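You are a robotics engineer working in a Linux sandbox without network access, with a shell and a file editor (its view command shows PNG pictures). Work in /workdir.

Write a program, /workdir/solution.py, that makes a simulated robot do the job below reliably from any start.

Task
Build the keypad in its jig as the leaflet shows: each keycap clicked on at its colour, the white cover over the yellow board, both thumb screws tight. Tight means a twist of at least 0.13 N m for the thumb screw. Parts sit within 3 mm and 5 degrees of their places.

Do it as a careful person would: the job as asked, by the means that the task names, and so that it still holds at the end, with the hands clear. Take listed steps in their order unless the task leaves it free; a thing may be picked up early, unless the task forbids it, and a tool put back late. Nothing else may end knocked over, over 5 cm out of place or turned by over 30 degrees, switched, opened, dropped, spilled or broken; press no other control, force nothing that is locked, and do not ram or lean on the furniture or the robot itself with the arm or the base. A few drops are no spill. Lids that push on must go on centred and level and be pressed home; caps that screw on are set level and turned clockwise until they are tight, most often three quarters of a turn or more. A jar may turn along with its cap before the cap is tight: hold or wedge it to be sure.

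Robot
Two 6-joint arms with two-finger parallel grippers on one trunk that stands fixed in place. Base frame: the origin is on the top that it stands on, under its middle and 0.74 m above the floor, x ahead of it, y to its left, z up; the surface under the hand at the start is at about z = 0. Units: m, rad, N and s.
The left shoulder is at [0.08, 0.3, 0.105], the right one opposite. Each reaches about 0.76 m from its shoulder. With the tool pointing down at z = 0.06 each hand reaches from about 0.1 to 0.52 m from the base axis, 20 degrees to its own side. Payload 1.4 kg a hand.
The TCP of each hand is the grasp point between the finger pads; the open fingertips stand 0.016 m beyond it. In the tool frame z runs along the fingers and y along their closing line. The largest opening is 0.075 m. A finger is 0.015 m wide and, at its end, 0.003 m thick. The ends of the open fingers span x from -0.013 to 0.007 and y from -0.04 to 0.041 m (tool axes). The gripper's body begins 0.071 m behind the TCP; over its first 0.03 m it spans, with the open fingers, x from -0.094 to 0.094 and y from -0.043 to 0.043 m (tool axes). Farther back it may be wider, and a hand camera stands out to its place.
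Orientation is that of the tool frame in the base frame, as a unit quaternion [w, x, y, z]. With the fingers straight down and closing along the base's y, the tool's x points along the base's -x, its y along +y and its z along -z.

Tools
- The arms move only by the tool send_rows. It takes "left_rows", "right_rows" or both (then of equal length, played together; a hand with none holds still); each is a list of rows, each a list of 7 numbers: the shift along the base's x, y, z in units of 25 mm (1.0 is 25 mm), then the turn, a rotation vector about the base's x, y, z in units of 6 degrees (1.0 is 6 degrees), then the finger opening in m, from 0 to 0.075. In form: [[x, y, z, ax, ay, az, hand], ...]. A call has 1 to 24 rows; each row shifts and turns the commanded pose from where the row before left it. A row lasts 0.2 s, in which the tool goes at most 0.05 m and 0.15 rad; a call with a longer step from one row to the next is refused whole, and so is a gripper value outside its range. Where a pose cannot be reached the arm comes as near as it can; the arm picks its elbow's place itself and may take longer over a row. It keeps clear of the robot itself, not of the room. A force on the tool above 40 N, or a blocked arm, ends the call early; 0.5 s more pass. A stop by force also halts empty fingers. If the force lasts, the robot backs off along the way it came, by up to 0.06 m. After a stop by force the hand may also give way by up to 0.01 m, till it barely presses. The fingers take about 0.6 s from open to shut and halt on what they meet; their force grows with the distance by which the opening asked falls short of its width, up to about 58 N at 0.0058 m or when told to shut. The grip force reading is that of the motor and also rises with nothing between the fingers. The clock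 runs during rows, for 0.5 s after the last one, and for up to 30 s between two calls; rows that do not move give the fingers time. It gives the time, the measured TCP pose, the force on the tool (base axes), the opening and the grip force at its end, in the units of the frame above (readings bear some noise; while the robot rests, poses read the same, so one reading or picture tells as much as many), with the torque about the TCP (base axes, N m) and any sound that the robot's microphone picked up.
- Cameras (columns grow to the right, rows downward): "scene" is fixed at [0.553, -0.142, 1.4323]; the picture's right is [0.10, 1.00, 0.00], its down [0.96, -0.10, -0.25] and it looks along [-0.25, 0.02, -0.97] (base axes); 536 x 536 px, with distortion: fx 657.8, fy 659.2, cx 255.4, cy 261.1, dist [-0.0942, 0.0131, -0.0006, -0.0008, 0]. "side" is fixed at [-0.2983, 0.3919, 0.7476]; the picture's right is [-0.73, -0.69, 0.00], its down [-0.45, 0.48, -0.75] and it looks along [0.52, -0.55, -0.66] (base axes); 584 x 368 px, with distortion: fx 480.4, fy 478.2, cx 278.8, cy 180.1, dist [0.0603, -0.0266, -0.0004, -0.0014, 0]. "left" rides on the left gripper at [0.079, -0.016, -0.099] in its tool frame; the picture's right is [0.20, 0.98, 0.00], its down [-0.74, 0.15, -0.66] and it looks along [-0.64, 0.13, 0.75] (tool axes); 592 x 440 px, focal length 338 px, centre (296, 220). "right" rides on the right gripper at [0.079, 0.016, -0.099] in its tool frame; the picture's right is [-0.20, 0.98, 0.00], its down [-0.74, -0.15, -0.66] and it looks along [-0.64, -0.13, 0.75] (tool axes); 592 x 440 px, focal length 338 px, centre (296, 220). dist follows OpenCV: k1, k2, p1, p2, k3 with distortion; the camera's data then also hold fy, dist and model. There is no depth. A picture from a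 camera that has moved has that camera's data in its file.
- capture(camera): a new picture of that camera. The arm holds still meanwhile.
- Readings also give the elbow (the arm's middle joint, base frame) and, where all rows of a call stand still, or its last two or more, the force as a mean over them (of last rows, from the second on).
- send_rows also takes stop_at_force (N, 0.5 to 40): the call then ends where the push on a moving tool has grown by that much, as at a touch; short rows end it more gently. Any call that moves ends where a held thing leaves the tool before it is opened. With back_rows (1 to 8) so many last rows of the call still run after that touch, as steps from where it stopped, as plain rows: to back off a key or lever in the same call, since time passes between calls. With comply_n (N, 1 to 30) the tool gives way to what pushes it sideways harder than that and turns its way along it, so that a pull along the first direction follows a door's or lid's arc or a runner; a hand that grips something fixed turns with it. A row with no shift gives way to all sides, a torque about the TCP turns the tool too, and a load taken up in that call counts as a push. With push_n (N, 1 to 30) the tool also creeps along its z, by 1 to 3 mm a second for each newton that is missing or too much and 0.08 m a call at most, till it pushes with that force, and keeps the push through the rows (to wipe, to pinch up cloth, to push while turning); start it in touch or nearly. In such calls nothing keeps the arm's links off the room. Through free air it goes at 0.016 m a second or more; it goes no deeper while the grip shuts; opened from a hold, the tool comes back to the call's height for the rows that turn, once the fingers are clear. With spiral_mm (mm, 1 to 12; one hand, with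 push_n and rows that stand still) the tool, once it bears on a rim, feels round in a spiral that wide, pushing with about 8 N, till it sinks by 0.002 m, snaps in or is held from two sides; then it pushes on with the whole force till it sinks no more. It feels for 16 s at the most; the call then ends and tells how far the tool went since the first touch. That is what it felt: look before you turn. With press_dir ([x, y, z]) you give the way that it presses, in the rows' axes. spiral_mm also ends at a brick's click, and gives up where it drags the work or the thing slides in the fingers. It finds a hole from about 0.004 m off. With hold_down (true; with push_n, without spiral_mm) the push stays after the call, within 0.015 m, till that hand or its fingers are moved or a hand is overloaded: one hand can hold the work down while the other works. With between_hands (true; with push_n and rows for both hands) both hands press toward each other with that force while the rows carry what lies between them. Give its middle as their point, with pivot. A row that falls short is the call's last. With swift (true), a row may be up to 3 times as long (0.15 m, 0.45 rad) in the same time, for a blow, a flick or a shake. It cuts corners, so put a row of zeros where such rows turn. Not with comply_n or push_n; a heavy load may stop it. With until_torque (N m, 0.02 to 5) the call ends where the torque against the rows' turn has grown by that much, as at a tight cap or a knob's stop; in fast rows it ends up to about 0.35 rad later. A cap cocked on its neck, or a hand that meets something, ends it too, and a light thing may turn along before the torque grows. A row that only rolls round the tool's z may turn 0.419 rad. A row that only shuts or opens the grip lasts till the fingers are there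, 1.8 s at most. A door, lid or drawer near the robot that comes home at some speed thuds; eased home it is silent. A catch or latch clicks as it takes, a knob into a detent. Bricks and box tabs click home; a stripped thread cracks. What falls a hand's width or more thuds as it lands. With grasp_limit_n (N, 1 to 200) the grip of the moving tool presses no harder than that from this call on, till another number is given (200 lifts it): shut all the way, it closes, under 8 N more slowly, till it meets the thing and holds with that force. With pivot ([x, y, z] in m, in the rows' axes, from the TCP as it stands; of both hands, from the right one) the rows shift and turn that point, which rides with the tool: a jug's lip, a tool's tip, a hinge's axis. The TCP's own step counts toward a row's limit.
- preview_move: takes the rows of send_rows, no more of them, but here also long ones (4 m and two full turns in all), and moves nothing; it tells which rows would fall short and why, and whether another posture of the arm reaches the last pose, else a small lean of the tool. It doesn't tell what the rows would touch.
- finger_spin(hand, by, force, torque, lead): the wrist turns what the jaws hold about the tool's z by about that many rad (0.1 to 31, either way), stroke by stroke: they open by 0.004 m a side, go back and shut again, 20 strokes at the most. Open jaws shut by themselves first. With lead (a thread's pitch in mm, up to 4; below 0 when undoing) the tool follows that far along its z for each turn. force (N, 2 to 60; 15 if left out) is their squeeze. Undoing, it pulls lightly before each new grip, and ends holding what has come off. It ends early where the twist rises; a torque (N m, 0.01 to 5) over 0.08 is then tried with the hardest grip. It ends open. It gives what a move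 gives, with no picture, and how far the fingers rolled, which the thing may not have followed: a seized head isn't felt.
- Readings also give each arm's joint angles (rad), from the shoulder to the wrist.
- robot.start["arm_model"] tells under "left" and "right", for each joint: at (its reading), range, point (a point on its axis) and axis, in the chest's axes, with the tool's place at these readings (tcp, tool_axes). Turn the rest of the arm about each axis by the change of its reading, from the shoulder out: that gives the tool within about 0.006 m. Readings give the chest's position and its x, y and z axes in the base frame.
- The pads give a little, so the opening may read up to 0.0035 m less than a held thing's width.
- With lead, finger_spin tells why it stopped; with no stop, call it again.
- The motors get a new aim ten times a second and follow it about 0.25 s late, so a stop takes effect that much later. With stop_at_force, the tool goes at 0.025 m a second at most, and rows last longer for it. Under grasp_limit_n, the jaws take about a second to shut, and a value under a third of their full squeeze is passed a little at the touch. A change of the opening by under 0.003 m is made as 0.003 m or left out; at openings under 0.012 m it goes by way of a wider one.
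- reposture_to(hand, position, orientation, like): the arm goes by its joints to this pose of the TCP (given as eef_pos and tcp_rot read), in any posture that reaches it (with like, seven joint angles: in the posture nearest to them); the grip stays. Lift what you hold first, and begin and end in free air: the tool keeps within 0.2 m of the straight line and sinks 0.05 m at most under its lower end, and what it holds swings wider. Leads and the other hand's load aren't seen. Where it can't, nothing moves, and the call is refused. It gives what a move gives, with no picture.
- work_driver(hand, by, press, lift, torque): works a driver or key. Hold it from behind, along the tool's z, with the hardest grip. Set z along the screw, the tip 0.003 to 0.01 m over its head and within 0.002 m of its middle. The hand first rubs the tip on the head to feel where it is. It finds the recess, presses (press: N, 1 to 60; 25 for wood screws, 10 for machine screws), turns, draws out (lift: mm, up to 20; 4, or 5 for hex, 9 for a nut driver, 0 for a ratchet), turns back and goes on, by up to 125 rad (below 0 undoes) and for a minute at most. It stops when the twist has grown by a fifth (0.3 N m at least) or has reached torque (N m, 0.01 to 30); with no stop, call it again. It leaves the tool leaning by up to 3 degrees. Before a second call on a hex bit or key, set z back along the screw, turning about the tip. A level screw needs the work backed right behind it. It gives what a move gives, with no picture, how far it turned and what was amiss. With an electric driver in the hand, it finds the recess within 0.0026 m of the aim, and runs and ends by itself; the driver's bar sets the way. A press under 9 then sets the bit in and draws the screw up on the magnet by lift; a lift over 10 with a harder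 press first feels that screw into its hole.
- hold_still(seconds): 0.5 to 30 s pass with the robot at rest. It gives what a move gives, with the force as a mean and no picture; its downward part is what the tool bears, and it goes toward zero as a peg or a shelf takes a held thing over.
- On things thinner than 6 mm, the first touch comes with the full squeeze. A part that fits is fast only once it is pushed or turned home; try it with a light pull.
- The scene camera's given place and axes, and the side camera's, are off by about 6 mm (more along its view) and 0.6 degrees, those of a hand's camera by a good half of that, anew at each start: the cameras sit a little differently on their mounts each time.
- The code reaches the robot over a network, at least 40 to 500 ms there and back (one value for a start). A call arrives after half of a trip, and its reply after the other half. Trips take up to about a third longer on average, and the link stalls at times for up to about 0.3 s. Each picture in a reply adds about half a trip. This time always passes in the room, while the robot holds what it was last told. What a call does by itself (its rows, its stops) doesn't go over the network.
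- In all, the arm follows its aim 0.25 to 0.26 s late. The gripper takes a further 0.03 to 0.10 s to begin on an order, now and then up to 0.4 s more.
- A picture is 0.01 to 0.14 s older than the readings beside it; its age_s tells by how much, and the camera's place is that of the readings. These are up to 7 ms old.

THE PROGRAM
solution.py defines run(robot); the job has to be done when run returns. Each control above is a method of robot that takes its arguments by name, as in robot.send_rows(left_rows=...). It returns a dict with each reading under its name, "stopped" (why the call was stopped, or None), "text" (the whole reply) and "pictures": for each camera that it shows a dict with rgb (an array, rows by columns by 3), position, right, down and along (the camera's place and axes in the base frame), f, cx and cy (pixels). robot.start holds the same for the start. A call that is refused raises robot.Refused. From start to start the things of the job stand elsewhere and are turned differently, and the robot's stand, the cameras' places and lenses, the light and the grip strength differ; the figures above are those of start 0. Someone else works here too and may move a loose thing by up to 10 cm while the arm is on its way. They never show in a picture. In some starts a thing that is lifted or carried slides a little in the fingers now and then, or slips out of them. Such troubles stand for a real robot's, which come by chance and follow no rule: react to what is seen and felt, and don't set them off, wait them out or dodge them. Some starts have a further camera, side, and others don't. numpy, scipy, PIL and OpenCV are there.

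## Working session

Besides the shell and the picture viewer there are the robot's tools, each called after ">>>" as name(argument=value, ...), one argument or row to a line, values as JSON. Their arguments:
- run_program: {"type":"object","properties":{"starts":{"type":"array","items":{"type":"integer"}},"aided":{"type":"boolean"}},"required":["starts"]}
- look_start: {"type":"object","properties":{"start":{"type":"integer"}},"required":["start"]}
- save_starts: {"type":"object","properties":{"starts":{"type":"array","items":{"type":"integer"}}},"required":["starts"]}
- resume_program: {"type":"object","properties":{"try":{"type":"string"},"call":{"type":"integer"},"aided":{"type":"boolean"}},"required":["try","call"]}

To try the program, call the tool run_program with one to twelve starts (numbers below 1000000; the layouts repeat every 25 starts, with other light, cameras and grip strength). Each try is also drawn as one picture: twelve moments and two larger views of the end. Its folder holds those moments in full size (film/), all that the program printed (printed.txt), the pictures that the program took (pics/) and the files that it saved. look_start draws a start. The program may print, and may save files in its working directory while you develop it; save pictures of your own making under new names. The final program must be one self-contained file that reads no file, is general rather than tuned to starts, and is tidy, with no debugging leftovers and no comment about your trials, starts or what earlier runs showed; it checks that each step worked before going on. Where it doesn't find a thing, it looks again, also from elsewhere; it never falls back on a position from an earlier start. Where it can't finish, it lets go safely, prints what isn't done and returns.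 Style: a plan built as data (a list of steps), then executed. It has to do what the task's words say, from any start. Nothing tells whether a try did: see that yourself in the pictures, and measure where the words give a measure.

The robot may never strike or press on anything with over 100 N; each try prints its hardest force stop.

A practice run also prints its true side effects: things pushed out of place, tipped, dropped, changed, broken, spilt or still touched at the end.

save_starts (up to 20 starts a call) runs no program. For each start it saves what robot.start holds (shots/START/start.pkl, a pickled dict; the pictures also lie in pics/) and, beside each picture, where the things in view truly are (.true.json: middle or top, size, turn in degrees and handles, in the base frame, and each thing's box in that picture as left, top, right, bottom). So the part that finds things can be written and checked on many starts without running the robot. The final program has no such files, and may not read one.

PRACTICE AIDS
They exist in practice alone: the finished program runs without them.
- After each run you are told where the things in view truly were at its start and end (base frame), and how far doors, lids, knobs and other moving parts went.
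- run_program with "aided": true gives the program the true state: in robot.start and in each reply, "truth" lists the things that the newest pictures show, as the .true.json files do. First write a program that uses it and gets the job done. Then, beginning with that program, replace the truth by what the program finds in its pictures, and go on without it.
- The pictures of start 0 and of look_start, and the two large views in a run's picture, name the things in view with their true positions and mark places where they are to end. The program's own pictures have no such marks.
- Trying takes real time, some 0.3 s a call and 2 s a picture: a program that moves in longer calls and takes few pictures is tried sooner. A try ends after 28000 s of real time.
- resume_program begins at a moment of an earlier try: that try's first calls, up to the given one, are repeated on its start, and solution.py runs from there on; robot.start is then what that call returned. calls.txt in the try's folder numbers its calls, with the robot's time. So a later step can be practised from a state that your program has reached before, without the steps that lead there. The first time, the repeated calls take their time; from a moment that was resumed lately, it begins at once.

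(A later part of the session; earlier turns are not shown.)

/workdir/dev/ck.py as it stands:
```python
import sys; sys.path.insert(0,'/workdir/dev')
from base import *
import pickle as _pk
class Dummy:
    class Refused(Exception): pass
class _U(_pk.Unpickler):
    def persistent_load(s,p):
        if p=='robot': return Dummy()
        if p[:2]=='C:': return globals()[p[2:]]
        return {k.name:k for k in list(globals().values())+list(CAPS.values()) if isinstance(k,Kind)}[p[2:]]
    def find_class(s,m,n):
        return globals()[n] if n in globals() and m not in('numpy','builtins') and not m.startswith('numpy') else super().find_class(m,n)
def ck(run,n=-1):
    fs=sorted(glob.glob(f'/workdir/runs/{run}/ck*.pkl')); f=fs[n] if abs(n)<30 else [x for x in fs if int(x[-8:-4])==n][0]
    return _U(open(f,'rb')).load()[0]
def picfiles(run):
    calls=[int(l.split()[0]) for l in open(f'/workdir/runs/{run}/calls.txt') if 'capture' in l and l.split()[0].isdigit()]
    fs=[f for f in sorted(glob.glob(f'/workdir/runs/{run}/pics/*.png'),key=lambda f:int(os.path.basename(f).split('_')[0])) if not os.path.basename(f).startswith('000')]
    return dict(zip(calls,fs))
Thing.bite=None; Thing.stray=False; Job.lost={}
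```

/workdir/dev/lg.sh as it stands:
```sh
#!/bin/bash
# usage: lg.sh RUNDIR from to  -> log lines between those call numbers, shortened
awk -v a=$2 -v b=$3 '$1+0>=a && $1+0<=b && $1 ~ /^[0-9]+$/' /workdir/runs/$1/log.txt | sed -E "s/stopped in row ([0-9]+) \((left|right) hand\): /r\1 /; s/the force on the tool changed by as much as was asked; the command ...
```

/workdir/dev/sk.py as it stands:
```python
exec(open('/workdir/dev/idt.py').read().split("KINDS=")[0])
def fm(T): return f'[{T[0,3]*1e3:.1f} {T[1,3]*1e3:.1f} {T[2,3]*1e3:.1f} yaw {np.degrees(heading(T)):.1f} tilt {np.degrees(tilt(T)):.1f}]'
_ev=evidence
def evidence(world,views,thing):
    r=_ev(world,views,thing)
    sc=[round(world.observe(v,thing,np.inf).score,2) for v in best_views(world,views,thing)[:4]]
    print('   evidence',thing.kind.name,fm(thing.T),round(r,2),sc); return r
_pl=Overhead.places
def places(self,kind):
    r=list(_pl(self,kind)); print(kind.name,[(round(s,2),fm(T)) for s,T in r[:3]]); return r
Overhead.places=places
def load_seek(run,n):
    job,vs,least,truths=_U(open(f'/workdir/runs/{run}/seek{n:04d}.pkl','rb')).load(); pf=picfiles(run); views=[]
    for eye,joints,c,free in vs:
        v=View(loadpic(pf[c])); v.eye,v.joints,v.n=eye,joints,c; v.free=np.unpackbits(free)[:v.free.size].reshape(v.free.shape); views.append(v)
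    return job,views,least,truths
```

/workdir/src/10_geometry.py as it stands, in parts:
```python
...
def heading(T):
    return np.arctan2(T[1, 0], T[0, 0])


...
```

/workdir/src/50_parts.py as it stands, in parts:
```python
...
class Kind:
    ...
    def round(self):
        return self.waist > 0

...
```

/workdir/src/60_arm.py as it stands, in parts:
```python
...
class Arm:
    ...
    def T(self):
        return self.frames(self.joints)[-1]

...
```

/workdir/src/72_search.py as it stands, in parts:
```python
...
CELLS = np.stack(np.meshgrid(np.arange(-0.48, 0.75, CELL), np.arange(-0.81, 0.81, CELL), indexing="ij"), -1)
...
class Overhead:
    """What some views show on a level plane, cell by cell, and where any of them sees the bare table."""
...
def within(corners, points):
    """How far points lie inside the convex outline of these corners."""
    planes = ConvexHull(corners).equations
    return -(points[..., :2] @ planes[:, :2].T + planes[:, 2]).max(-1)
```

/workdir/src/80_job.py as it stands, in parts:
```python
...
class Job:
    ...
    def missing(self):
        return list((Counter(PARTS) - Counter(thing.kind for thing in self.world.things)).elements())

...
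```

```bash
cd /workdir; cat src/60_arm.py; cat dev/trace.py
```

```text
# ---------------------------------------------------------------- the cameras and the arms

FRICTION = np.array([1.5, 4.5, 2.5, 7.0, 7.5, 9.0]) * 0.001  # How far each joint trails its command.
OPEN = 0.075


class Trouble(Exception):
    """Something went wrong that another try may mend."""


class Refusal(Trouble):
    """A move that the robot cannot make; nothing has been touched."""


class FixedCamera:
    """A camera on a stand, whose true pose is a little off the given one."""

    doubt, mount = doubt(6, 10, 0.6, 0.6), np.eye(4)

    def __init__(self, robot, name, arms):
        self.robot, self.name, self.arms, self.error = robot, name, arms, np.zeros(6)
        self.given = View(robot.start["pictures"][name]).T

    def frames(self, joints):
        return [self.given @ nudged(np.eye(4), self.error)]

    def correct(self, step):
        self.error += step

    def capture(self):
        return self.view_of(self.robot.capture(camera=self.name)["pictures"][self.name])

    def view_of(self, picture):
        """The picture as a view in which the robot is masked."""
        view = View(picture)
        view.eye, view.joints = self, None
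        parts = [apply(T, corners * MM) for arm in self.arms for n, T in enumerate(arm.frames(arm.joints))
                 for corners in LINK_SOLIDS.get(n, []) + [corners for corners, _ in finger_solids(arm.width / MM) if n == 6]]
        for corners in parts + [corners * MM for corners in POLE]:
            view.hide(apply(inverse(self.given), corners))
        return view


class Arm:
    """One arm. Its poses are true ones: the readings, corrected by the flaws that the pictures reveal."""

    # Flaws at the base, at five joints, at the tool, and a last one that wanders as the arm moves.
    doubt = (np.array([(7, 7, 5, 1.1, 1.1, 1.6)] + [(0.3, 0.3, 0.3, 0.3, 1.5, 0.3)] * 3 + [
        (0.3, 0.3, 0.3, 1.5, 0.3, 0.3), (0.3, 0.3, 0.3, 0.3, 0.3, 1.5), (0.7, 0.7, 0.7, 0.25, 0.25, 0.25),
        (0.7, 0.7, 0.7, 0.2, 0.2, 0.2)]) * doubt(1, 1, 1, 1)).ravel()

    def __init__(self, robot, side):
        self.robot, self.side, self.error, self.sag = robot, side, np.zeros((8, 6)), np.zeros(6)
        self.held, self.heard = None, ""
        self.note(robot.start)
        self.aim, self.opening, self.last_seen = self.joints.copy(), min(self.width, OPEN), self.joints
        self.parked, self.away, self.refused = self.joints, False, []
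        self.mount = inverse(self.reading) @ View(robot.start["pictures"][side]).T

    def note(self, reply):
        w, *xyz = reply[self.side + "_tcp_rot"]
        self.reading = pose(reply[self.side + "_eef_pos"], Rotation.from_quat([*xyz, w]).as_matrix())
        self.joints = joints_for(self.side, self.reading)
        self.width, self.force = reply[self.side + "_width"], np.array(reply[self.side + "_ft_force"])
        self.reply, self.heard = reply, self.heard + (reply.get("heard") or "")

    def frames(self, joints):
        flaws = [pose(shift, rotation) for shift, rotation in zip(self.error[:, :3], turn(self.error[:, 3:]))]
        frames = link_frames(self.side, joints, flaws)
        return frames + [frames[-1] @ flaws[-1]]

    def correct(self, step):
        self.error += step.reshape(-1, 6)

    @property
    def T(self):
        return self.frames(self.joints)[-1]

    def joints_at(self, T, rounds=4):
        """The joint readings at which the tool truly is at T."""
        nominal = T
        for _ in range(rounds):
            joints = joints_for(self.side, nominal)
            nominal = nudged(link_frames(self.side, joints)[-1], difference(T, self.frames(joints)[-1]))
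        return joints_for(self.side, nominal)

    def slack(self, joints):
        """How far both these readings and the joints that truly go with them are from the limits."""
        return min(slack(joints), slack(joints_for(self.side, self.frames(joints)[-1])))

    def calibrate(self, picture):
        """Find from the open fingers where the camera truly sits; tells whether they matched."""
        view, fingers, given = View(picture), Shape(finger_solids(self.width / MM), 1.0), inverse(self.mount)
        view.free[300:] = 0
        prior, reaches = np.diag(doubt(5, 5, 0.25, 0.25) ** -2), (12, 10, 8, 6, 4, 3, 2)
        found = max((fit(view, fingers, shifted(given, offset), prior, (), reaches, given)
                     for offset in product((0, -0.006, 0.006), repeat=3)), key=lambda found: found.score)
        if found.score > 0.7:
            self.mount = inverse(found.T)
        return found.score > 0.7

    def capture(self):
        return self.view_of(self.robot.capture(camera=self.side)["pictures"][self.side])

    def view_of(self, picture):
        """The picture as a view in which the hand itself is masked."""
        view = View(picture)
        view.eye, view.joints = self, self.joints
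        for corners in [corners for corners, _ in finger_solids(self.width / MM)] + [box(-40, 0, 100, 150, -90, -63)]:
            view.hide(apply(inverse(self.mount), corners * MM))
        return view

    def rows(self, poses, short=True):
        """The rows that take the commanded pose through these nominal poses."""
        rows = []
        for before, T in zip([link_frames(self.side, self.aim)[-1], *poses], poses):
            step = difference(T, before)
            parts = int(max(norm(step[:3]) / 0.0495, norm(step[3:]) / 0.149)) + 1 if short else 1
            rows += [[*(step[:3] / parts / 0.025), *(np.degrees(step[3:]) / parts / 6), self.opening]] * parts
        return rows

    def play(self, poses, still=1, **options):
        """Send the commanded pose through these nominal poses; tells why it stopped early, if it did."""
        rows = self.rows(poses) + [[0.0] * 6 + [self.opening]] * still
        self.aim = joints_for(self.side, poses[-1]) if poses else self.aim
        for first in range(0, len(rows), 24):
            self.note(self.robot.send_rows(**{self.side + "_rows": rows[first:first + 24]}, **options))
            stopped, short = self.reply["stopped"], any("out of reach" in name for name in self.reply)
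            self.refused += [self.aim] * short
            if stopped or short:
                self.relax()
                break
        if self.held and not self.grips(self.held):
            raise Trouble(f"the {self.held.kind.name} slipped out of the fingers")
        if short:
            raise Trouble(f"the {self.side} arm fell short")
        return stopped

    def relax(self):
        """Have the commanded pose be the measured one."""
        self.aim, reply = self.joints, self.reply
        if "commanded pose is now the measured one" not in reply["text"]:
            with suppress(self.robot.Refused):
                self.note(self.robot.reposture_to(hand=self.side, position=reply[self.side + "_eef_pos"],
                                                  orientation=reply[self.side + "_tcp_rot"],
                                                  like=reply[self.side + "_joint angles"]))

    def grips(self, thing):
        least, most = (-0.0018, 0.01) if thing.stray else (-0.004, 0.0015)
        return thing.bite.width + least < self.width < thing.kind.width + most

    def accepts(self, stops):
        """Whether the robot itself finds these joint readings in reach, one after the other."""
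        stops = np.array([self.aim, *stops])
        far = np.r_[0, np.cumsum(distance(stops[:-1], stops[1:]) + 1e-6)]
        marks = np.unique(np.r_[far, np.linspace(0, far[-1], 26 - len(stops))])[1:]
        poses = [link_frames(self.side, joints)[-1] for joints in np.array([np.interp(marks, far, each) for each in stops.T]).T]
        return "every row is in reach" in self.robot.preview_move(**{self.side + "_rows": self.rows(poses, False)})["text"]

    def line(self, start, goal, speed, straight=True):
        """The poses to command so that the joints, which trail them, go from start to goal."""
        if slack(goal) < 0:
            raise Trouble(f"the {self.side} arm is at the end of its reach")
        lead = self.sag + FRICTION * np.clip((goal - self.joints) / 0.003, -1, 1)
        return path(self.side, start + lead, goal + lead, speed, straight)

    def go(self, joints, speed=1.0, straight=False):
        """Go to these joint readings through free air."""
        stopped = self.play(self.line(self.joints, joints, speed, straight))
        if stopped or norm(difference(link_frames(self.side, joints)[-1], self.reading)[:3]) > 0.015:
            self.relax()
            raise Trouble(f"the {self.side} arm did not get through: {stopped}")
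        self.sag += 0.3 * np.clip(joints - self.joints, -0.02, 0.02)

    def move(self, T, speed=0.3):
        self.go(self.joints_at(T), speed, True)

    def settle(self, T):
        """Move to pose T, which is near, until the tool is there; tells how far off it stays."""
        for _ in range(3):
            if norm(difference(T, self.T)[:3]) > 0.002:
                self.move(T)
        return norm(difference(T, self.T)[:3])

    def lower(self, start, goal, force, speed):
        """Go on the line between two poses, the first of them near, until the tool meets that force; tells if it did."""
        return bool(self.play(self.line(self.joints_at(start), self.joints_at(goal), speed), stop_at_force=force))

    def centred(self, T, angle):
        """The pose from which a roll by that angle keeps the tool nearest to T; the readings' axis is not the true one."""
        reading = link_frames(self.side, self.joints_at(T))[-1]
        passed = [self.frames(joints_for(self.side, reading @ flat(0, 0, part)))[-1][:3, 3] for part in np.linspace(0, angle, 5)]
        return shifted(T, T[:3, 3] - np.mean(passed, 0))

    def spin(self, angle):
        """One clockwise stroke on a screw's head, which ends with open fingers; tells why it stopped early, if it did."""
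        self.note(self.robot.finger_spin(hand=self.side, by=float(angle), force=30, torque=0.2, lead=0.8))
        stopped = self.reply["stopped"]
        self.relax()
        return stopped or ""

    def grip(self, opening):
        self.opening = opening
        self.play([], still=2)


def path(side, start, goal, speed=1.0, straight=False):
    """Poses between two sets of joint angles, a row apart, easing in and out: on a line, or as the joints turn."""
    first, last = (link_frames(side, joints)[-1] for joints in (start, goal))

    def at(share):
        return nudged(first, difference(last, first) * share) if straight else link_frames(side, start + (goal - start) * share)[-1]

    probes = [at(share) for share in np.linspace(0, 1, 7)]
    pieces = np.array([difference(B, A) for A, B in zip(probes, probes[1:])])
    rows = 6 * max(norm(pieces[:, :3], axis=1).max() / 0.045, norm(pieces[:, 3:], axis=1).max() / 0.14) / speed
    pace = np.ones(int(rows) + 2)
    pace[[0, -1]] = 0.5
    return [at(share) for share in np.cumsum(pace) / pace.sum()]


# ---- dev only: tracing of the job
def log(*a):
    with open('log.txt','a') as f: print(f'{DBG["calls"]:4d}',*a,file=f)
def _spy_get(s,k):
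    def f(**kw):
        if DBG['calls']>DBG.get('cap',1200): raise RuntimeError('call cap')
        try: o=getattr(s.r,k)(**kw)
        except s.Refused as e: DBG['calls']+=1; log('   REFUSED',k,e); raise
        DBG['calls']+=1; s.last=o
        if k=='capture': s.truth=o.get('truth')
        if k=='preview_move':
            if 'every row' not in o['text']: log('   preview',o['text'][:300].replace('\n',' / '))
        elif k!='capture':
            DBG['clock']=o['clock']
            extra={x:o[x] for x in o if not x.startswith(('left_','right_','chest','left joints','right joints')) and x not in('clock','text','truth','pictures','stops so far') and not x.startswith('stopped in') and o[x] is not None}
            if extra: log('   call',k,extra)
        return o
    return f
Spy.__getattr__=_spy_get
def _wrapm(cls,name,before=None,after=None):
    f=getattr(cls,name)
    def g(self,*a,**k):
        if before: before(self,*a,**k)
        r=f(self,*a,**k)
        if after: after(self,r,*a,**k)
        return r
    g.__name__=name; setattr(cls,name,g)
SC=[]
def _oa(self,r,view,thing,*a,**k):
    if r.sought: SC.append(f'{thing.kind.name[:5]}{"*" if thing.holder else ""} {r.score:.2f}')
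_wrapm(World,'observe',None,_oa); _wrapm(World,'observe_held',None,_oa)
def _true(job,thing):
    tr=job.robot.truth
    if not tr: return
    tr=tr['things'] if isinstance(tr,dict) else tr
    key={'case':'keypad case','board':'keypad board','cover':'keypad cover'}.get(thing.kind.name,thing.kind.name)
    c=[t for t in tr if key in t['name']]
    if not c: return
    t=min(c,key=lambda t:norm(np.array(t['centre'])-thing.place[:3,3]))
    y=np.radians(t['yaw']); y=y if thing.kind.round or abs(wrap(y-heading(thing.place)))<1.6 else y+np.pi
    T=flat(*t['centre'][:2],y,t['centre'][2]-t['size'][2]/2)
    return (T@flat(-0.0065,0) if thing.kind is CASE else T),t['tilt']
def _off(job):
    t=DBG.get('thing'); s=DBG.get('site'); P=job.place(s)
    return six(difference(t.place,P@flat(0,0,heading(t.place)-heading(P) if t.kind.round else 0)))
def _la(self,r,arm,*a,**k):
    t=DBG.get('thing'); s=DBG.get('site'); x=''
    if t is not None and s is not None:
        x='off '+_off(self)
        if s.base is not JIG and self.world.of(s.base):
            a,b=_true(self,t),_true(self,self.world.of(s.base)[0])
            if a and b: x+=f' TRUE {(a[0][:3,3]-(b[0]@s.at)[:3,3])*1e3} tilt {a[1]},{b[1]}'
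    elif t is not None:
        a=_true(self,t); x=fmt(t.place)+(f' TRUE {fmt(a[0])} {a[1]}' if a else '')
    log('   look',' '.join(SC),x); SC.clear()
_wrapm(Job,'look',lambda s,*a,**k:SC.clear(),_la)
def _pb(self,thing,grasp):
    DBG['thing']=thing; DBG['site']=None
    log(' pick',thing.kind.name,fmt(thing.T),grasp.room.arm.side,f'bite {grasp.bite.width} cost {grasp.cost:.1f} lean {np.degrees(np.arcsin(grasp.T[2,0])):.0f}')
def _pa(self,r,thing,grasp): log('   grip',six(difference(thing.grip,inverse(inverse(thing.T)@grasp.T))),thing.holder.width)
_wrapm(Job,'pick',_pb,_pa)
def _qb(self,thing,site,grasp):
    DBG['thing']=thing; DBG['site']=site; log(' put',thing.kind.name,fmt(self.place(site)),site.ledge,f'cost {grasp.cost:.1f} tool x {grasp.T[:3,0].round(2).tolist()}')
_wrapm(Job,'put',_qb)
_wrapm(Job,'seated',lambda s,t,site: log('   contact',_off(s),t.holder.force),lambda s,r,t,site: log('   SEATED' if r else '   MISSED',t.kind.name,site.ledge))
_wrapm(Arm,'lower',None,lambda s,r,a,b,*x: r or log('   lowered',six(difference(s.T,b)),s.force))
def _tb(self,kind,site):
    DBG['site']=site; DBG['thing']=min(self.world.of(kind),key=lambda t:norm(t.T[:3,3]-self.place(site)[:3,3]))
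_wrapm(Job,'tighten',_tb)
_wrapm(Arm,'spin',lambda s,a: log('   spin from',(s.T[:3,3]-DBG['thing'].T[:3,3])*1e3,f'{s.side} by {a:.2f} q6 {s.joints[5]:.2f}'),lambda s,r,a: log('   spin to',(s.T[:3,3]-DBG['thing'].T[:3,3])*1e3,s.width,f'q6 {s.joints[5]:.2f}'))
_wrapm(Job,'take_stock',lambda s,*v:DBG.update(known=list(s.world.things)),lambda s,r,*v: log('STOCK missing',[k.name for k in s.missing()],*[f'| {t.kind.name} {fmt(t.T)}'+' STRAY'*t.stray for t in s.world.things if t not in DBG['known']]))
_wrapm(Job,'seek',lambda s,*a,**k: DBG.update(quiet=True),lambda s,*a,**k: DBG.update(quiet=False))
_id=identify
def identify(world,views,thing):
    q=DBG.get('quiet'); DBG['quiet']=True; r=_id(world,views,thing); DBG['quiet']=False
    for v in views: world.observe(v,thing,np.inf)
    DBG['quiet']=q; a=DBG.get('job') and _true(DBG['job'],thing)
    log('   IDENTIFY',thing.kind.name,f'{r:.2f} mid',thing.middle*1e3,'axis',thing.T[:3,2].round(2).tolist(),a and f'TRUE {fmt(a[0])} {a[1]}'); return r
_wrapm(World,'forget',lambda s,t: DBG.get('quiet') or log('   forget',t.kind.name))
_wrapm(Room,'route',None,lambda s,r,*a,**k: (r is None or len(r)>3) and log('   route',r and len(r)))
_ge=gland_evidence
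def gland_evidence(*a):
    r=_ge(*a); log('   gland',round(r,3)); return r
_wrapm(Arm,'grip',None,lambda s,r,o: o==0 and log('   shut',s.width))
```

```bash
cd /workdir; dev/lg.sh runs/039_start101 360 402 190; grep "DROPPED\|LOST\|STOCK\|TROUBLE\|IDENT\|STEP\|GIVE\| pick \| put " runs/039_start101/log.txt | cut -c1-160 | tail -12
```

```text
 503    IDENTIFY red keycap 1.00 mid [187.7 -89.4   8. ] axis [0.0, 0.0, 1.0] TRUE [182.0 -91.0 0.0 yaw -8.0 tilt 0.0] 0
 503  pick red keycap [187.7 -89.4 0.0 yaw -0.0 tilt 0.0] left bite 0.015 cost 0.0 lean 0
 516  put red keycap [277.7 93.1 31.9 yaw -90.1 tilt 0.0] 0.0048 cost 0.7 tool x [-0.71, 0.71, 0.0]
 581 TROUBLE the red keycap does not go home
 582 TROUBLE there is no way to bring the red keycap to its place
 583  put red keycap [277.7 93.2 31.9 yaw -90.1 tilt 0.0] 0.0048 cost 4.4 tool x [-0.87, 0.5, 0.01]
 638 TROUBLE the red keycap does not go home
 639 TROUBLE there is no way to bring the red keycap to its place
 640  put red keycap [277.7 93.2 31.9 yaw -90.1 tilt 0.0] 0.0048 cost 4.5 tool x [-0.87, 0.5, 0.02]
 695 TROUBLE the red keycap does not go home
 696 TROUBLE there is no way to bring the red keycap to its place
 697 GIVE UPawk: fatal: cannot open file `/workdir/runs/runs/039_start101/log.txt' for reading: No such file or directory
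```

View /workdir/runs/039_start101/film.png

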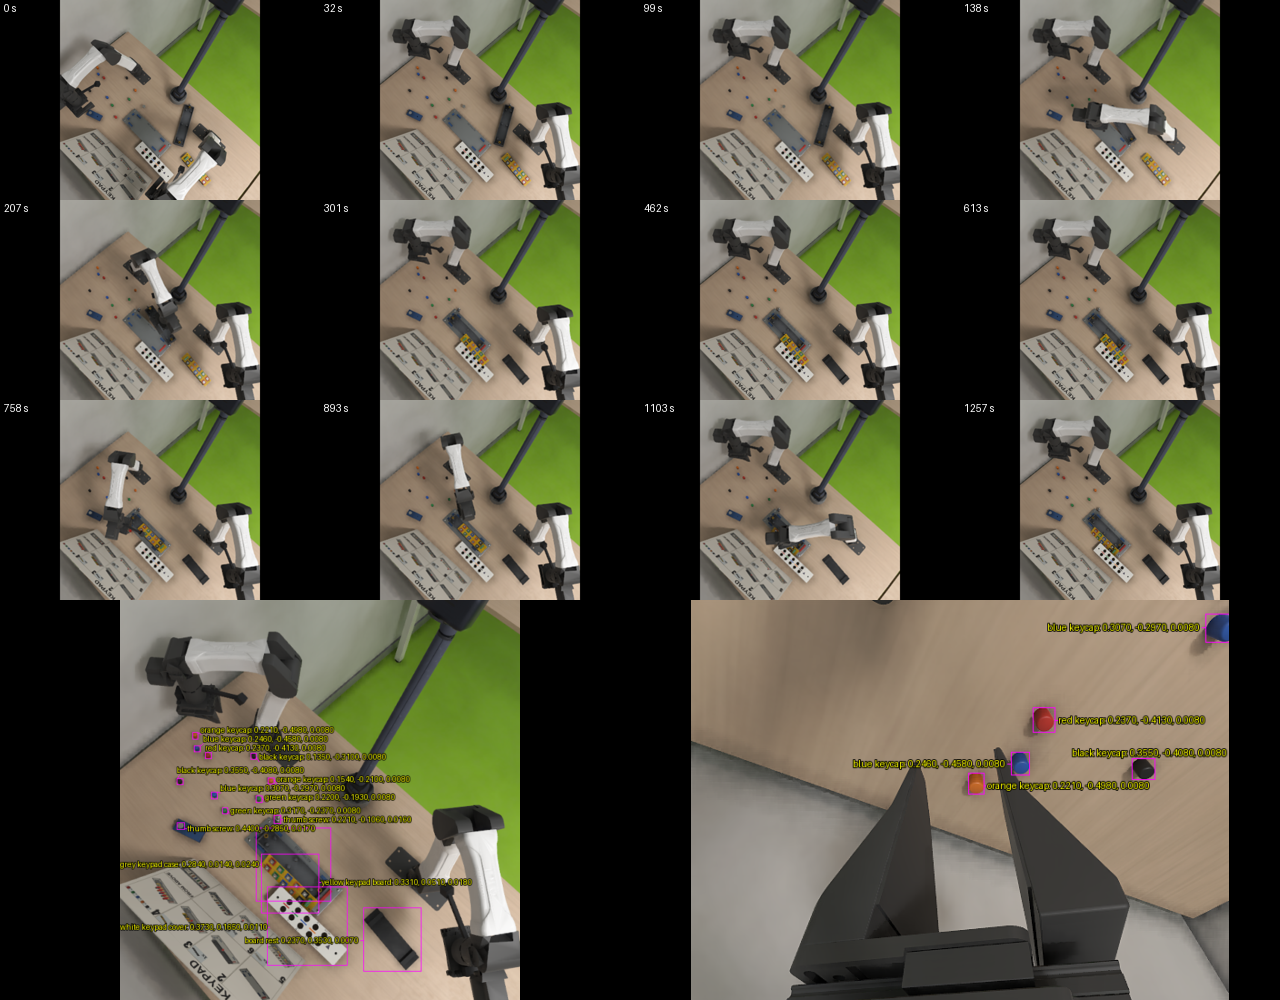

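```bash
cd /workdir; dev/lg.sh 039_start101 360 402 190; dev/lg.sh 039_start101 690 800 190
```

```text
 360 LOST board [([0.323, 0.122, 0.03], -94.0, 5)]
 360 STOCK missing [] | board [330.7 174.6 25.3 yaw 86.1 tilt 5.3]
 360 pick board [330.7 174.6 25.3 yaw 86.1 tilt 5.3] left bite 0.0369 cost 8.2 lean -0
 363 look jig 0.87 cover 0.99 case 0.83 board 0.60 [331.3 173.9 25.1 yaw 86.2 tilt 5.4] TRUE [323.0 122.0 24.0 yaw 86.0 tilt 0.0] 5
 365 lowered [-2.2 -0.3 -0.2][ 0.1 0.1 -0. ] [ 0. -0.5 1. ]
 367 lowered [-1.3 -0.1 0.7][0. 0.1 0.1] [-0.9 -0.2 5. ]
 368 shut 0.0357
 370 look board* 0.60 jig 0.92 cover 0.99 case 0.75 [333.1 172.9 59.8 yaw 86.3 tilt 5.5] TRUE [324.0 121.0 59.0 yaw 86.0 tilt 0.0] 5
 370 grip [-0.1 0.7 -2.2][ 0.1 -0.5 -0. ] 0.0357
 370 put board [289.9 21.1 26.0 yaw -89.9 tilt 0.0] 0.0055 cost 0.7 tool x [-0.0, 1.0, 0.01]
 373 look board* 0.61 jig 0.89 cover 0.92 case 0.71 off [ 0.4 -0.6 34.2][-0.1 -0. 0.4] TRUE [-1. 51.5 32.5] tilt 0,0
 375 look board* 0.61 jig 0.74 cover 0.93 case 0.81 off [-2.2 6. 10.6][1.8 0.2 0.1] TRUE [-3. 58.5 11.5] tilt 2,0
 377 look board* 0.61 jig 0.72 cover 0.92 case 0.83 off [-2.3 6.2 10.8][2. 0.3 0.1] TRUE [-3. 58.5 11.5] tilt 2,0
 379 look board* 0.60 jig 0.78 cover 0.93 case 0.82 off [-2.3 6.3 10.8][1.6 0.1 0.1] TRUE [-3. 58.5 11.5] tilt 2,0
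 380 {'stopped': "r13 FORCE"}
 381 contact [-2.3 8. -0.3][ 1.8 -0. 0.1] [ 1.3 -0.2 1.6]
 382 look board* 0.65 jig 0.92 cover 0.88 case 0.78 off [-2.6 7.2 1.6][ 6.6 -0. -0.2] TRUE [-3. 57.5 7.5] tilt 7,0
 382 MISSED board 0.0055
 384 look board* 0.66 jig 0.90 cover 0.91 case 0.81 off [-1.8 6.2 9.2][ 2.6 -0. 0.3] TRUE [-3. 58.5 10.5] tilt 3,0
 386 look board* 0.68 jig 0.93 cover 0.92 case 0.74 off [-1.7 5.9 9.4][2.3 0.2 0.2] TRUE [-3. 57.5 10.5] tilt 2,0
 388 look board* 0.66 jig 0.93 cover 0.91 case 0.72 off [-1.5 5.8 9.4][2.1 0.3 0.2] TRUE [-2. 57.5 10.5] tilt 2,0
 389 {'stopped': "r13 FORCE"}
 390 contact [-0.9 5.2 -0.6][ 1.3 -0. 0.1] [-0.4 -0.7 0.8]
 391 look board* 0.64 jig 0.92 cover 0.91 case 0.73 off [-1.2 4.9 1.2][ 6.4 -0. 0.1] TRUE [-2. 55.5 7.5] tilt 7,0
 391 MISSED board 0.0055
 393 look board* 0.64 jig 0.92 cover 0.93 case 0.71 off [-0.9 2.8 8.9][ 2.1 0.1 -0.1] TRUE [-1. 54.5 10.5] tilt 3,0
 395 look board* 0.66 jig 0.93 cover 0.93 case 0.69 off [-0.3 1.9 9.4][1.9 0.1 0. ] TRUE [-1. 53.5 10.5] tilt 2,0
 396 {'stopped': "r13 FORCE"}
 397 contact [ 1. -1.9 -1.8][-0.3 -0.4 0.1] [-0.8 1. 1.4]
 398 look board* 0.34 board* 0.69 board* 0.69 jig 0.95 cover 0.91 case 0.62 off [ 1. -1.7 -1.7][-0.5 -0.4 0.1] TRUE [ 0. 48.5 6.5] tilt 7,0
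 398 SEATED board 0.0055
 401 look jig 0.94 cover 0.96 case 0.60 board 0.33 off [ 1. -1.8 -1.7][0. 0. 0.1] TRUE [ 1. 46.5 5.5] tilt 7,0
 401 CK cpu 306 clock 702.1
 401 STEP click on a red keycap
 401 pick red keycap [355.4 -168.0 0.0 yaw 0.0 tilt 0.0] right bite 0.015 cost 0.0 lean -0
 690 {'stopped': "r16 FORCE"}
 691 contact [-0.4 -1.7 1.8][-0.2 -0.1 -0. ] [ 0.8 -0.3 3.2]
 691 MISSED red keycap 0.0048
 693 look red k* 0.62 jig 0.70 cover 0.23 case 0.80 board 0.10 off [-0.1 -0.9 7.9][-0.1 -0.3 0. ] TRUE [-34.2 -36.8 0.4] tilt 0,34
 694 {'stopped': "r16 FORCE"}
 695 contact [-0.8 1.5 1.7][-0.3 0.2 -0. ] [ 1.2 -0.9 3.4]
 695 MISSED red keycap 0.0048
 695 TROUBLE the red keycap does not go home
 696 TROUBLE there is no way to bring the red keycap to its place
 697 GIVE UP
```

```bash
cd /workdir/dev; ls ../runs/039_start{120,103,107,113,101,123}/seek* | sed 's/.*runs.//' | tr '\n' ' '; cat idt.py | head -30; cat ../src/30_vision.py | sed -n 60,182p
```

```text
039_start101/seek0090.pkl 039_start101/seek0112.pkl 039_start101/seek0157.pkl 039_start101/seek0198.pkl 039_start101/seek0219.pkl 039_start101/seek0266.pkl 039_start101/seek0319.pkl 039_start101/seek0360.pkl 039_start101/seek0428.pkl 039_start101/seek0458.pkl 039_start103/seek0045.pkl 039_start103/seek0150.pkl 039_start103/seek0300.pkl 039_start103/seek0443.pkl 039_start103/seek0500.pkl 039_start103/seek0551.pkl 039_start103/seek0586.pkl 039_start103/seek0605.pkl 039_start103/seek0643.pkl 039_start103/seek0675.pkl 039_start103/seek0713.pkl 039_start103/seek0748.pkl 039_start103/seek0767.pkl 039_start103/seek0805.pkl 039_start103/seek0837.pkl 039_start103/seek0875.pkl 039_start103/seek0910.pkl 039_start103/seek0929.pkl 039_start103/seek0967.pkl 039_start103/seek0999.pkl 039_start103/seek1037.pkl 039_start103/seek1072.pkl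 039_start103/seek1091.pkl 039_start107/seek0045.pkl 039_start107/seek0093.pkl 039_start107/seek0176.pkl 039_start107/seek0225.pkl 039_start107/seek0335.pkl 039_start107/seek0384.pkl 039_start107/seek0488.pkl 039_start107/seek0545.pkl 039_start107/seek0623.pkl 039_start107/seek0684.pkl 039_start107/seek0728.pkl 039_start107/seek0747.pkl 039_start107/seek0796.pkl 039_start107/seek0849.pkl 039_start107/seek0896.pkl 039_start107/seek0937.pkl 039_start107/seek0956.pkl 039_start107/seek1005.pkl 039_start107/seek1058.pkl 039_start113/seek0045.pkl 039_start113/seek0071.pkl 039_start113/seek0090.pkl 039_start113/seek0135.pkl 039_start113/seek0162.pkl 039_start113/seek0181.pkl 039_start113/seek0220.pkl 039_start113/seek0247.pkl 039_start113/seek0285.pkl 039_start113/seek0311.pkl 039_start113/seek0330.pkl 039_start113/seek0369.pkl 039_start113/seek0396.pkl 039_start113/seek0434.pkl 039_start113/seek0460.pkl 039_start113/seek0479.pkl 039_start113/seek0518.pkl 039_start113/seek0545.pkl 039_start113/seek0583.pkl 039_start113/seek0609.pkl 039_start113/seek0628.pkl 039_start113/seek0667.pkl 039_start113/seek0694.pkl 039_start113/seek0732.pkl 039_start113/seek0758.pkl 039_start113/seek0777.pkl 039_start113/seek0816.pkl 039_start113/seek0843.pkl 039_start113/seek0881.pkl 039_start113/seek0907.pkl 039_start113/seek0926.pkl 039_start113/seek0964.pkl 039_start113/seek0991.pkl 039_start113/seek1029.pkl 039_start113/seek1055.pkl 039_start113/seek1074.pkl 039_start113/seek1083.pkl 039_start120/seek0045.pkl 039_start120/seek0086.pkl 039_start120/seek0127.pkl 039_start120/seek0169.pkl 039_start120/seek0245.pkl 039_start120/seek0451.pkl 039_start120/seek0568.pkl 039_start120/seek0603.pkl 039_start120/seek0622.pkl 039_start120/seek0660.pkl 039_start120/seek0692.pkl 039_start120/seek0730.pkl 039_start120/seek0765.pkl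 039_start120/seek0784.pkl 039_start120/seek0822.pkl 039_start120/seek0854.pkl 039_start120/seek0892.pkl 039_start120/seek0927.pkl 039_start120/seek0946.pkl 039_start120/seek0984.pkl 039_start120/seek1016.pkl 039_start120/seek1054.pkl 039_start120/seek1089.pkl 039_start123/seek0046.pkl 039_start123/seek0075.pkl 039_start123/seek0094.pkl 039_start123/seek0132.pkl 039_start123/seek0159.pkl 039_start123/seek0175.pkl 039_start123/seek0204.pkl 039_start123/seek0223.pkl 039_start123/seek0261.pkl 039_start123/seek0288.pkl 039_start123/seek0326.pkl 039_start123/seek0355.pkl 039_start123/seek0374.pkl 039_start123/seek0412.pkl 039_start123/seek0439.pkl 039_start123/seek0455.pkl 039_start123/seek0484.pkl 039_start123/seek0503.pkl 039_start123/seek0541.pkl 039_start123/seek0568.pkl 039_start123/seek0606.pkl 039_start123/seek0635.pkl 039_start123/seek0654.pkl 039_start123/seek0692.pkl 039_start123/seek0719.pkl 039_start123/seek0757.pkl 039_start123/seek0786.pkl 039_start123/seek0805.pkl 039_start123/seek0843.pkl 039_start123/seek0870.pkl 039_start123/seek0908.pkl 039_start123/seek0937.pkl 039_start123/seek0956.pkl 039_start123/seek0994.pkl 039_start123/seek1021.pkl 039_start123/seek1059.pkl 039_start123/seek1088.pkl exec(open('/workdir/dev/ck.py').read())
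import re,time
def views_of(run,job,a,b,width=0.034):
    out=[]
    for c,f in picfiles(run).items():
        if a<c<=b and 'scene' not in f:
            side='left' if 'left' in f else 'right'; arm=job.arms[side=='right']; p=loadpic(f)
            m0=inverse(link_frames(side,REC0(run,side))[-1])
            arm.joints=[r['q'] for r in RECS(run) if r['side']==side and r['call']<=c][-1]; arm.width=width
            out.append(arm.view_of(p))
    return out
@lru_cache(None)
def RECS(run): return pickle.load(open(f'/workdir/runs/{run}/rec.pkl','rb'))
def REC0(run,side): return [r['q0'] for r in RECS(run) if r['side']==side][0]
KINDS={k.name:k for k in [SCREW,*CAPS.values()]}
if __name__=='__main__':
  ims=[]
  for run in sys.argv[1:]:
    L=open(f'/workdir/runs/{run}/log.txt').read().split('\n')
    for i,l in enumerate(L):
        m=re.match(r' *(\d+) TOPPLED (\w+ \w+) (\d+) \[(.*?)\] \[(.*?)\]',l)
        if not m: continue
        ends=[int(x.split()[0]) for x in L[i:] if 'IDENTIFY' in x]
        if not ends: continue
        end=ends[0]; job=ck(run); w=job.world
        mid=np.array(m[4].split(),float)*MM; axis=np.array(eval(m[5]))
        for t in list(w.things):
            if norm(t.middle[:2]-mid[:2])<0.03 and t.kind.round: w.forget(t)
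        t=w.add(KINDS[m[2]],flat(*mid[:2]),doubt(4,.2,.05,.01))
        vs=views_of(run,job,int(m[1]),end); t0=time.time()
    """Depth and the possible tones along rays, in a scene of (shape, pose in the camera's axes) on the table."""
    depth, facing, paint = np.full(len(rays), np.inf), np.ones(len(rays)), np.full(len(rays), MATERIAL["wood"])
    behind, mirror = paint.copy(), np.zeros(len(rays), bool)
    for shape, T in scene:
        near = np.flatnonzero(norm(np.cross(rays, T[:3, 3]), axis=1) <= shape.radius)
        if len(near):
            far, material, normal = shape.cast(inverse(T)[:3, 3], rays[near] @ T[:3, :3])
            first = far < depth[near]
            near = near[first]
            depth[near], paint[near], facing[near] = far[first], material[first], normal[first] @ (view.T @ T)[2, :3]
            # Metal that doesn't face up mirrors what lies behind it, or else the table.
            mirror = (paint == MATERIAL["metal"]) & (facing < 0.22)
            behind = np.where(mirror, behind, paint)
    paints = (behind, np.where(mirror, MATERIAL["wood"], paint))[:1 + mirror.any()]
    light = np.where(mirror, 0.85, 0.62 + 0.38 * facing.clip(0))
    return depth, tone(np.concatenate([palettes[:, each] for each in paints]) * light[:, None])


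class Outline:
    """The edges that a shape at a pose (in the camera's axes) should show, with their changes of colour."""

    def __init__(self, view, shape, T, others=(), gap=1.5, most=600):
        self.view, eye = view, inverse(T)[:3, 3]
        facing = ((eye - shape.points)[:, None] * shape.normals).sum(-1) > 0
        seen = apply(T, shape.points)
        index = np.flatnonzero(((facing[:, 0] != facing[:, 1]) | (facing.all(1) & shape.sharp))
                               & (seen[:, 2] > 0.02) & view.shows(view.pixels(seen)))
        index = index[np.random.default_rng(0).permutation(len(index))[:3 * most]]
        rays, far = unit(seen[index]), norm(seen[index], axis=1)
        across = np.cross(rays, shape.tangents[index] @ T[:3, :3].T)
        side = across / (norm(across, axis=1, keepdims=True) + 1e-9) * gap / view.focal[0]
        depth, tones = render(view, [*others, (shape, T)], np.vstack([rays, unit(rays + side), unit(rays - side)]),
                              shape.palettes)
        (own, *beside), (_, one, other) = np.split(depth, 3), np.split(tones, 3, axis=1)
        keep = np.flatnonzero((own > far - 0.0004) & (np.minimum(*beside) > far - 0.012)
                              & (norm(one - other, axis=2)[0] > 0.12) & (norm(across, axis=1) > 0.25))[:most]
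        self.changes = (one - other)[:, keep, None]
        self.strength = norm(self.changes[0, :, 0], axis=1)
        self.points, self.tangents = shape.points[index[keep]], shape.tangents[index[keep]]
        self.side = (side * far[:, None])[keep] @ T[:3, :3]

    def project(self, T):
        """The pixels of the edge points and the normals of the edges there."""
        at, ahead, beside = (self.view.pixels(apply(T, self.points + d)) for d in (0, self.tangents * 1e-4, self.side))
        normal = unit((ahead - at)[:, ::-1] * [1, -1] + 1e-12)
        return at, normal * np.sign(((beside - at) * normal).sum(1))[:, None]

    def search(self, T, reach):
        """For each point: how far along its normal the picture has such an edge, and how alike that is."""
        at, normal = self.project(T)
        steps, rows = np.arange(-reach - 2, reach + 3), np.arange(len(at))
        line = at[:, None] + steps[:, None] * normal[:, None]
        along = (normal[:, ::-1] * [1, -1])[:, None]
        profile = sum(self.view.sample(line + k * along) for k in (-0.8, 0.8)) / 2
        ahead, behind = (profile[:, 3:-1] + profile[:, 4:]) / 2, (profile[:, 1:-3] + profile[:, :-4]) / 2
        alike = likeness(tone(ahead) - tone(behind), self.changes)
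        weights = (self.changes @ OPPONENT) / ((ahead + behind) / 2 + 14)
        slope = profile[:, 2:] - profile[:, :-2]
        before, here, after = ((s * weights).sum(-1) for s in (slope[:, :-2], slope[:, 1:-1], slope[:, 2:]))
        alike *= (here >= before) & (here > after) & (here > 0) & self.view.shows(line[:, 2:-2])
        best = (alike.max(0) * np.exp(-0.5 * (steps[2:-2] / reach) ** 2)).argmax(1)
        chosen = alike[:, rows, best].argmax(0), rows, best
        alike, before, here, after = alike[chosen], before[chosen], here[chosen], after[chosen]
        offset = steps[2:-2][best] + np.clip(0.5 * (before - after) / np.minimum(before - 2 * here + after, -1e-9), -1, 1)
        return at, normal, offset, np.where(alike > 0.3, alike, 0)

    def gradient(self, T, normal):
        """How a nudge of the pose moves each point along its normal, in pixels."""
        points = apply(T, self.points)
        pull = normal * self.view.focal / points[:, 2:]
        pull = np.c_[pull, -(pull * points[:, :2]).sum(1) / points[:, 2]]
        return np.c_[pull, np.cross(points - T[:3, 3], pull)]


@dataclass
class Fit:
    T: np.ndarray
    information: np.ndarray
    score: float = 0.0
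    count: int = 0
    sought: int = 0


def fit(view, shape, T, prior, others=(), reaches=(8, 5, 3, 2, 2), expected=None):
    """Refine a shape's pose in the camera's axes; the score is the share of its edges that are found."""
    expected = T if expected is None else expected
    for n, reach in enumerate(reaches):
        if n in (0, len(reaches) - 2):
            outline = Outline(view, shape, T, others)
        if len(outline.points) < 8:
            return Fit(T, np.zeros((6, 6)))
        _, normal, offset, alike = outline.search(T, reach)
        J, step = outline.gradient(T, normal), np.zeros(6)
        trust = alike * np.minimum(outline.strength / 0.5, 1) * min(1.0, 150 / len(alike)) / 0.6 ** 2
        for scale in (reach / 1.5, reach / 2.5, reach / 3.5, reach / 3.5):
            weight = trust / (1 + ((offset - J @ step) / scale) ** 2) ** 2
            information = J.T @ (J * weight[:, None])
            step = np.linalg.solve(information + prior, J.T @ (weight * offset) + prior @ difference(expected, T))
        T = nudged(T, step)
    found = (alike > 0) & (abs(offset - J @ step) < 1.0)
    strength = np.minimum(outline.strength, 0.6)
    return Fit(T, information, float(strength @ found / strength.sum()), int(found.sum()), len(found))


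def best_shifts(view, shape, T, reach, others=()):
    """Slide the shape's outline over the picture: the pose where it matches best, and how well."""
    outline = Outline(view, shape, T, others, gap=2.0, most=160)
    if len(outline.points) < 8:
        return T, 0.0
    tones, (at, normal) = view.tones(), outline.project(T)
    steps = np.arange(-reach, reach + 1, 2.0)
    shifts = np.stack(np.meshgrid(steps, steps), -1).reshape(-1, 2)
    grid = (at[:, None] + shifts).astype(np.float32)
    one, other = (cv2.remap(tones, grid + np.float32(k * normal[:, None]), None, cv2.INTER_LINEAR,
                            borderMode=cv2.BORDER_REPLICATE) for k in (2.5, -2.5))
    alike = likeness(one - other, np.float32(outline.changes)).max(0).clip(0) ** 2
    score = np.where(view.shows(grid), alike, 0.1).mean(0)
    best = (score * (1 - 0.15 * (shifts ** 2).sum(1) / reach ** 2)).argmax()
    middle = apply(T, outline.points).mean(0)
    goal = middle + np.r_[shifts[best] / view.focal * middle[2], 0]
    return pose(rotation=turn(np.cross(unit(middle), unit(goal)))) @ T, float(score[best])
```

```bash
cd /workdir/dev; cat > fl.py <<'E'
# fallen long things: candidates vs truth
exec(open('/workdir/dev/sk.py').read())
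evidence=_ev; Overhead.places=_pl
SET=['101:157','101:198','103:551','107:684','113:135','120:568','123:46','123:75']
for spec in (sys.argv[1:] or SET):
    s,n=spec.split(':'); job,views,least,truths=load_seek('039_start'+s,int(n)); w=job.world
    for kind in [k for k in job.missing() if not k.round]:
        tr=truths[kind.name]
        if not tr: print(spec,kind.name,'no truth'); continue
        tr=tr[0]; print(spec,len(views),kind.name,tr['centre'],tr['yaw'],tr['tilt'],'lost',fm(job.lost[kind]) if kind in job.lost else None)
        allowed=within(job.table,CELLS)>0.012
        for level in (kind.level,0.04):
            t0=time.time(); o=Overhead(w,views,level,allowed); o.bare[:]=1
            print('  ',level,[(round(s,2),int(T[0,3]*1e3),int(T[1,3]*1e3),int(np.degrees(heading(T)))) for s,T in o.places(kind)],f'{time.time()-t0:.1f}s')
E
python3 fl.py
```

```text
101:157 3 board [0.323, 0.122, 0.03] -94.0 5 lost [298.1 39.7 64.7 yaw -90.0 tilt 0.5]
   0.017 [(0.7, 330, 126, -95), (0.62, 336, 174, 85), (0.53, 252, -431, 170), (0.52, 396, -227, 175), (0.5, 150, -179, -5), (0.47, 156, -155, -24)] 2.7s
   0.04 [(0.74, 324, 120, -95), (0.57, 324, 174, 85), (0.5, 264, -371, 165), (0.48, 330, 204, 85), (0.39, 270, -347, 165), (0.38, 330, 234, 85)] 2.7s
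101:198 16 board [0.323, 0.122, 0.03] -94.0 5 lost [298.1 39.7 64.7 yaw -90.0 tilt 0.5]
   0.017 [(0.75, 330, 120, -95), (0.61, 336, 174, 85), (0.43, 336, 144, 85), (0.39, 324, 60, -95), (0.37, 414, -233, 115), (0.37, 342, 204, 85)] 3.2s
   0.04 [(0.63, 318, 126, -90), (0.5, 324, 174, 85), (0.37, 342, 120, -105), (0.36, 144, -233, 25), (0.35, 324, 210, 80), (0.34, 390, -239, 109)] 3.2s
103:551 3 cover [0.339, 0.257, 0.048] -72.0 22 lost [347.2 193.7 87.0 yaw -86.3 tilt 0.8]
   0.025 [(0.43, 390, -95, -95), (0.39, 396, -47, 75), (0.38, 96, 18, -50), (0.37, 366, 414, -114), (0.37, 30, 72, 145), (0.36, 408, -17, 70)] 1.5s
   0.04 [(0.41, 384, -77, -100), (0.4, 60, 90, 140), (0.38, 396, -29, 75), (0.37, 120, 36, -50), (0.36, 360, 270, -69), (0.35, 90, 60, -15)] 1.6s
107:684 3 cover [0.338, -0.07, 0.05] -67.0 17 lost [313.6 -111.9 129.0 yaw -90.9 tilt 0.6]
   0.025 [(0.44, 504, -197, 170), (0.43, 504, -161, -170), (0.42, 492, -227, 150), (0.4, 492, -131, -149), (0.39, 468, -251, 130), (0.36, 468, -107, -130)] 1.5s
   0.04 [(0.45, 492, -185, 170), (0.44, 492, -149, -165), (0.43, 480, -221, 150), (0.41, 474, -119, -145), (0.41, 456, -245, 130), (0.37, 432, -269, 109)] 1.4s
113:135 3 board [0.257, 0.373, 0.022] -78.0 57 lost [335.9 301.5 59.1 yaw -82.6 tilt 0.1]
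   0.017 [(0.31, 282, 324, -165), (0.29, 342, 144, -105), (0.27, 288, 270, 175), (0.27, -53, 492, 95), (0.25, 294, 432, -95), (0.25, 360, 270, 5)] 2.7s
   0.04 [(0.3, 294, 270, 175), (0.28, 330, 162, -100), (0.27, 348, 288, 170), (0.25, 288, 330, -165), (0.25, -29, 384, 65), (0.24, -29, 510, -69)] 2.7s
120:568 3 cover [0.314, 0.257, 0.041] -99.0 34 lost [285.6 204.9 126.1 yaw -90.3 tilt 0.2]
   0.025 [(0.42, 384, -101, -80), (0.4, 336, 444, -80), (0.39, 390, -29, 75), (0.38, 282, 420, -40), (0.38, 378, -65, -100), (0.36, 372, 444, -105)] 1.5s
   0.04 [(0.41, 312, 264, -100), (0.4, 378, -77, -80), (0.4, 348, 432, -100), (0.38, 270, 408, -40), (0.38, 312, 426, -75), (0.38, 12, 72, 175)] 1.5s
123:46 3 case [0.242, 0.094, 0.02] -145.0 144 lost [258.9 148.6 128.0 yaw -140.5 tilt 0.0]
   0.008 [(0.81, 288, 132, 45), (0.81, 324, 126, 75), (0.8, 264, 102, 29), (0.78, 234, 84, 29), (0.78, 312, 162, -109), (0.77, 306, 216, 115)] 2.7s
   0.04 [(0.77, 306, 144, -100), (0.77, 252, 108, 25), (0.74, 288, 216, 119), (0.74, 318, 174, -114), (0.72, 222, 96, -155), (0.72, 282, 84, -5)] 2.7s
123:75 12 case [0.242, 0.094, 0.02] -145.0 144 lost [258.9 148.6 128.0 yaw -140.5 tilt 0.0]
   0.008 [(0.81, 324, 126, 75), (0.79, 288, 132, 45), (0.77, 312, 162, -109), (0.77, 348, 156, 89), (0.77, 276, 102, -155), (0.75, 312, 210, 115)] 3.0s
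   0.04 [(0.76, 306, 150, -100), (0.74, 486, 486, 119), (0.73, 246, 102, 19), (0.72, 306, 186, 119), (0.72, 132, 540, -95), (0.71, 276, 138, 45)] 3.1s
```

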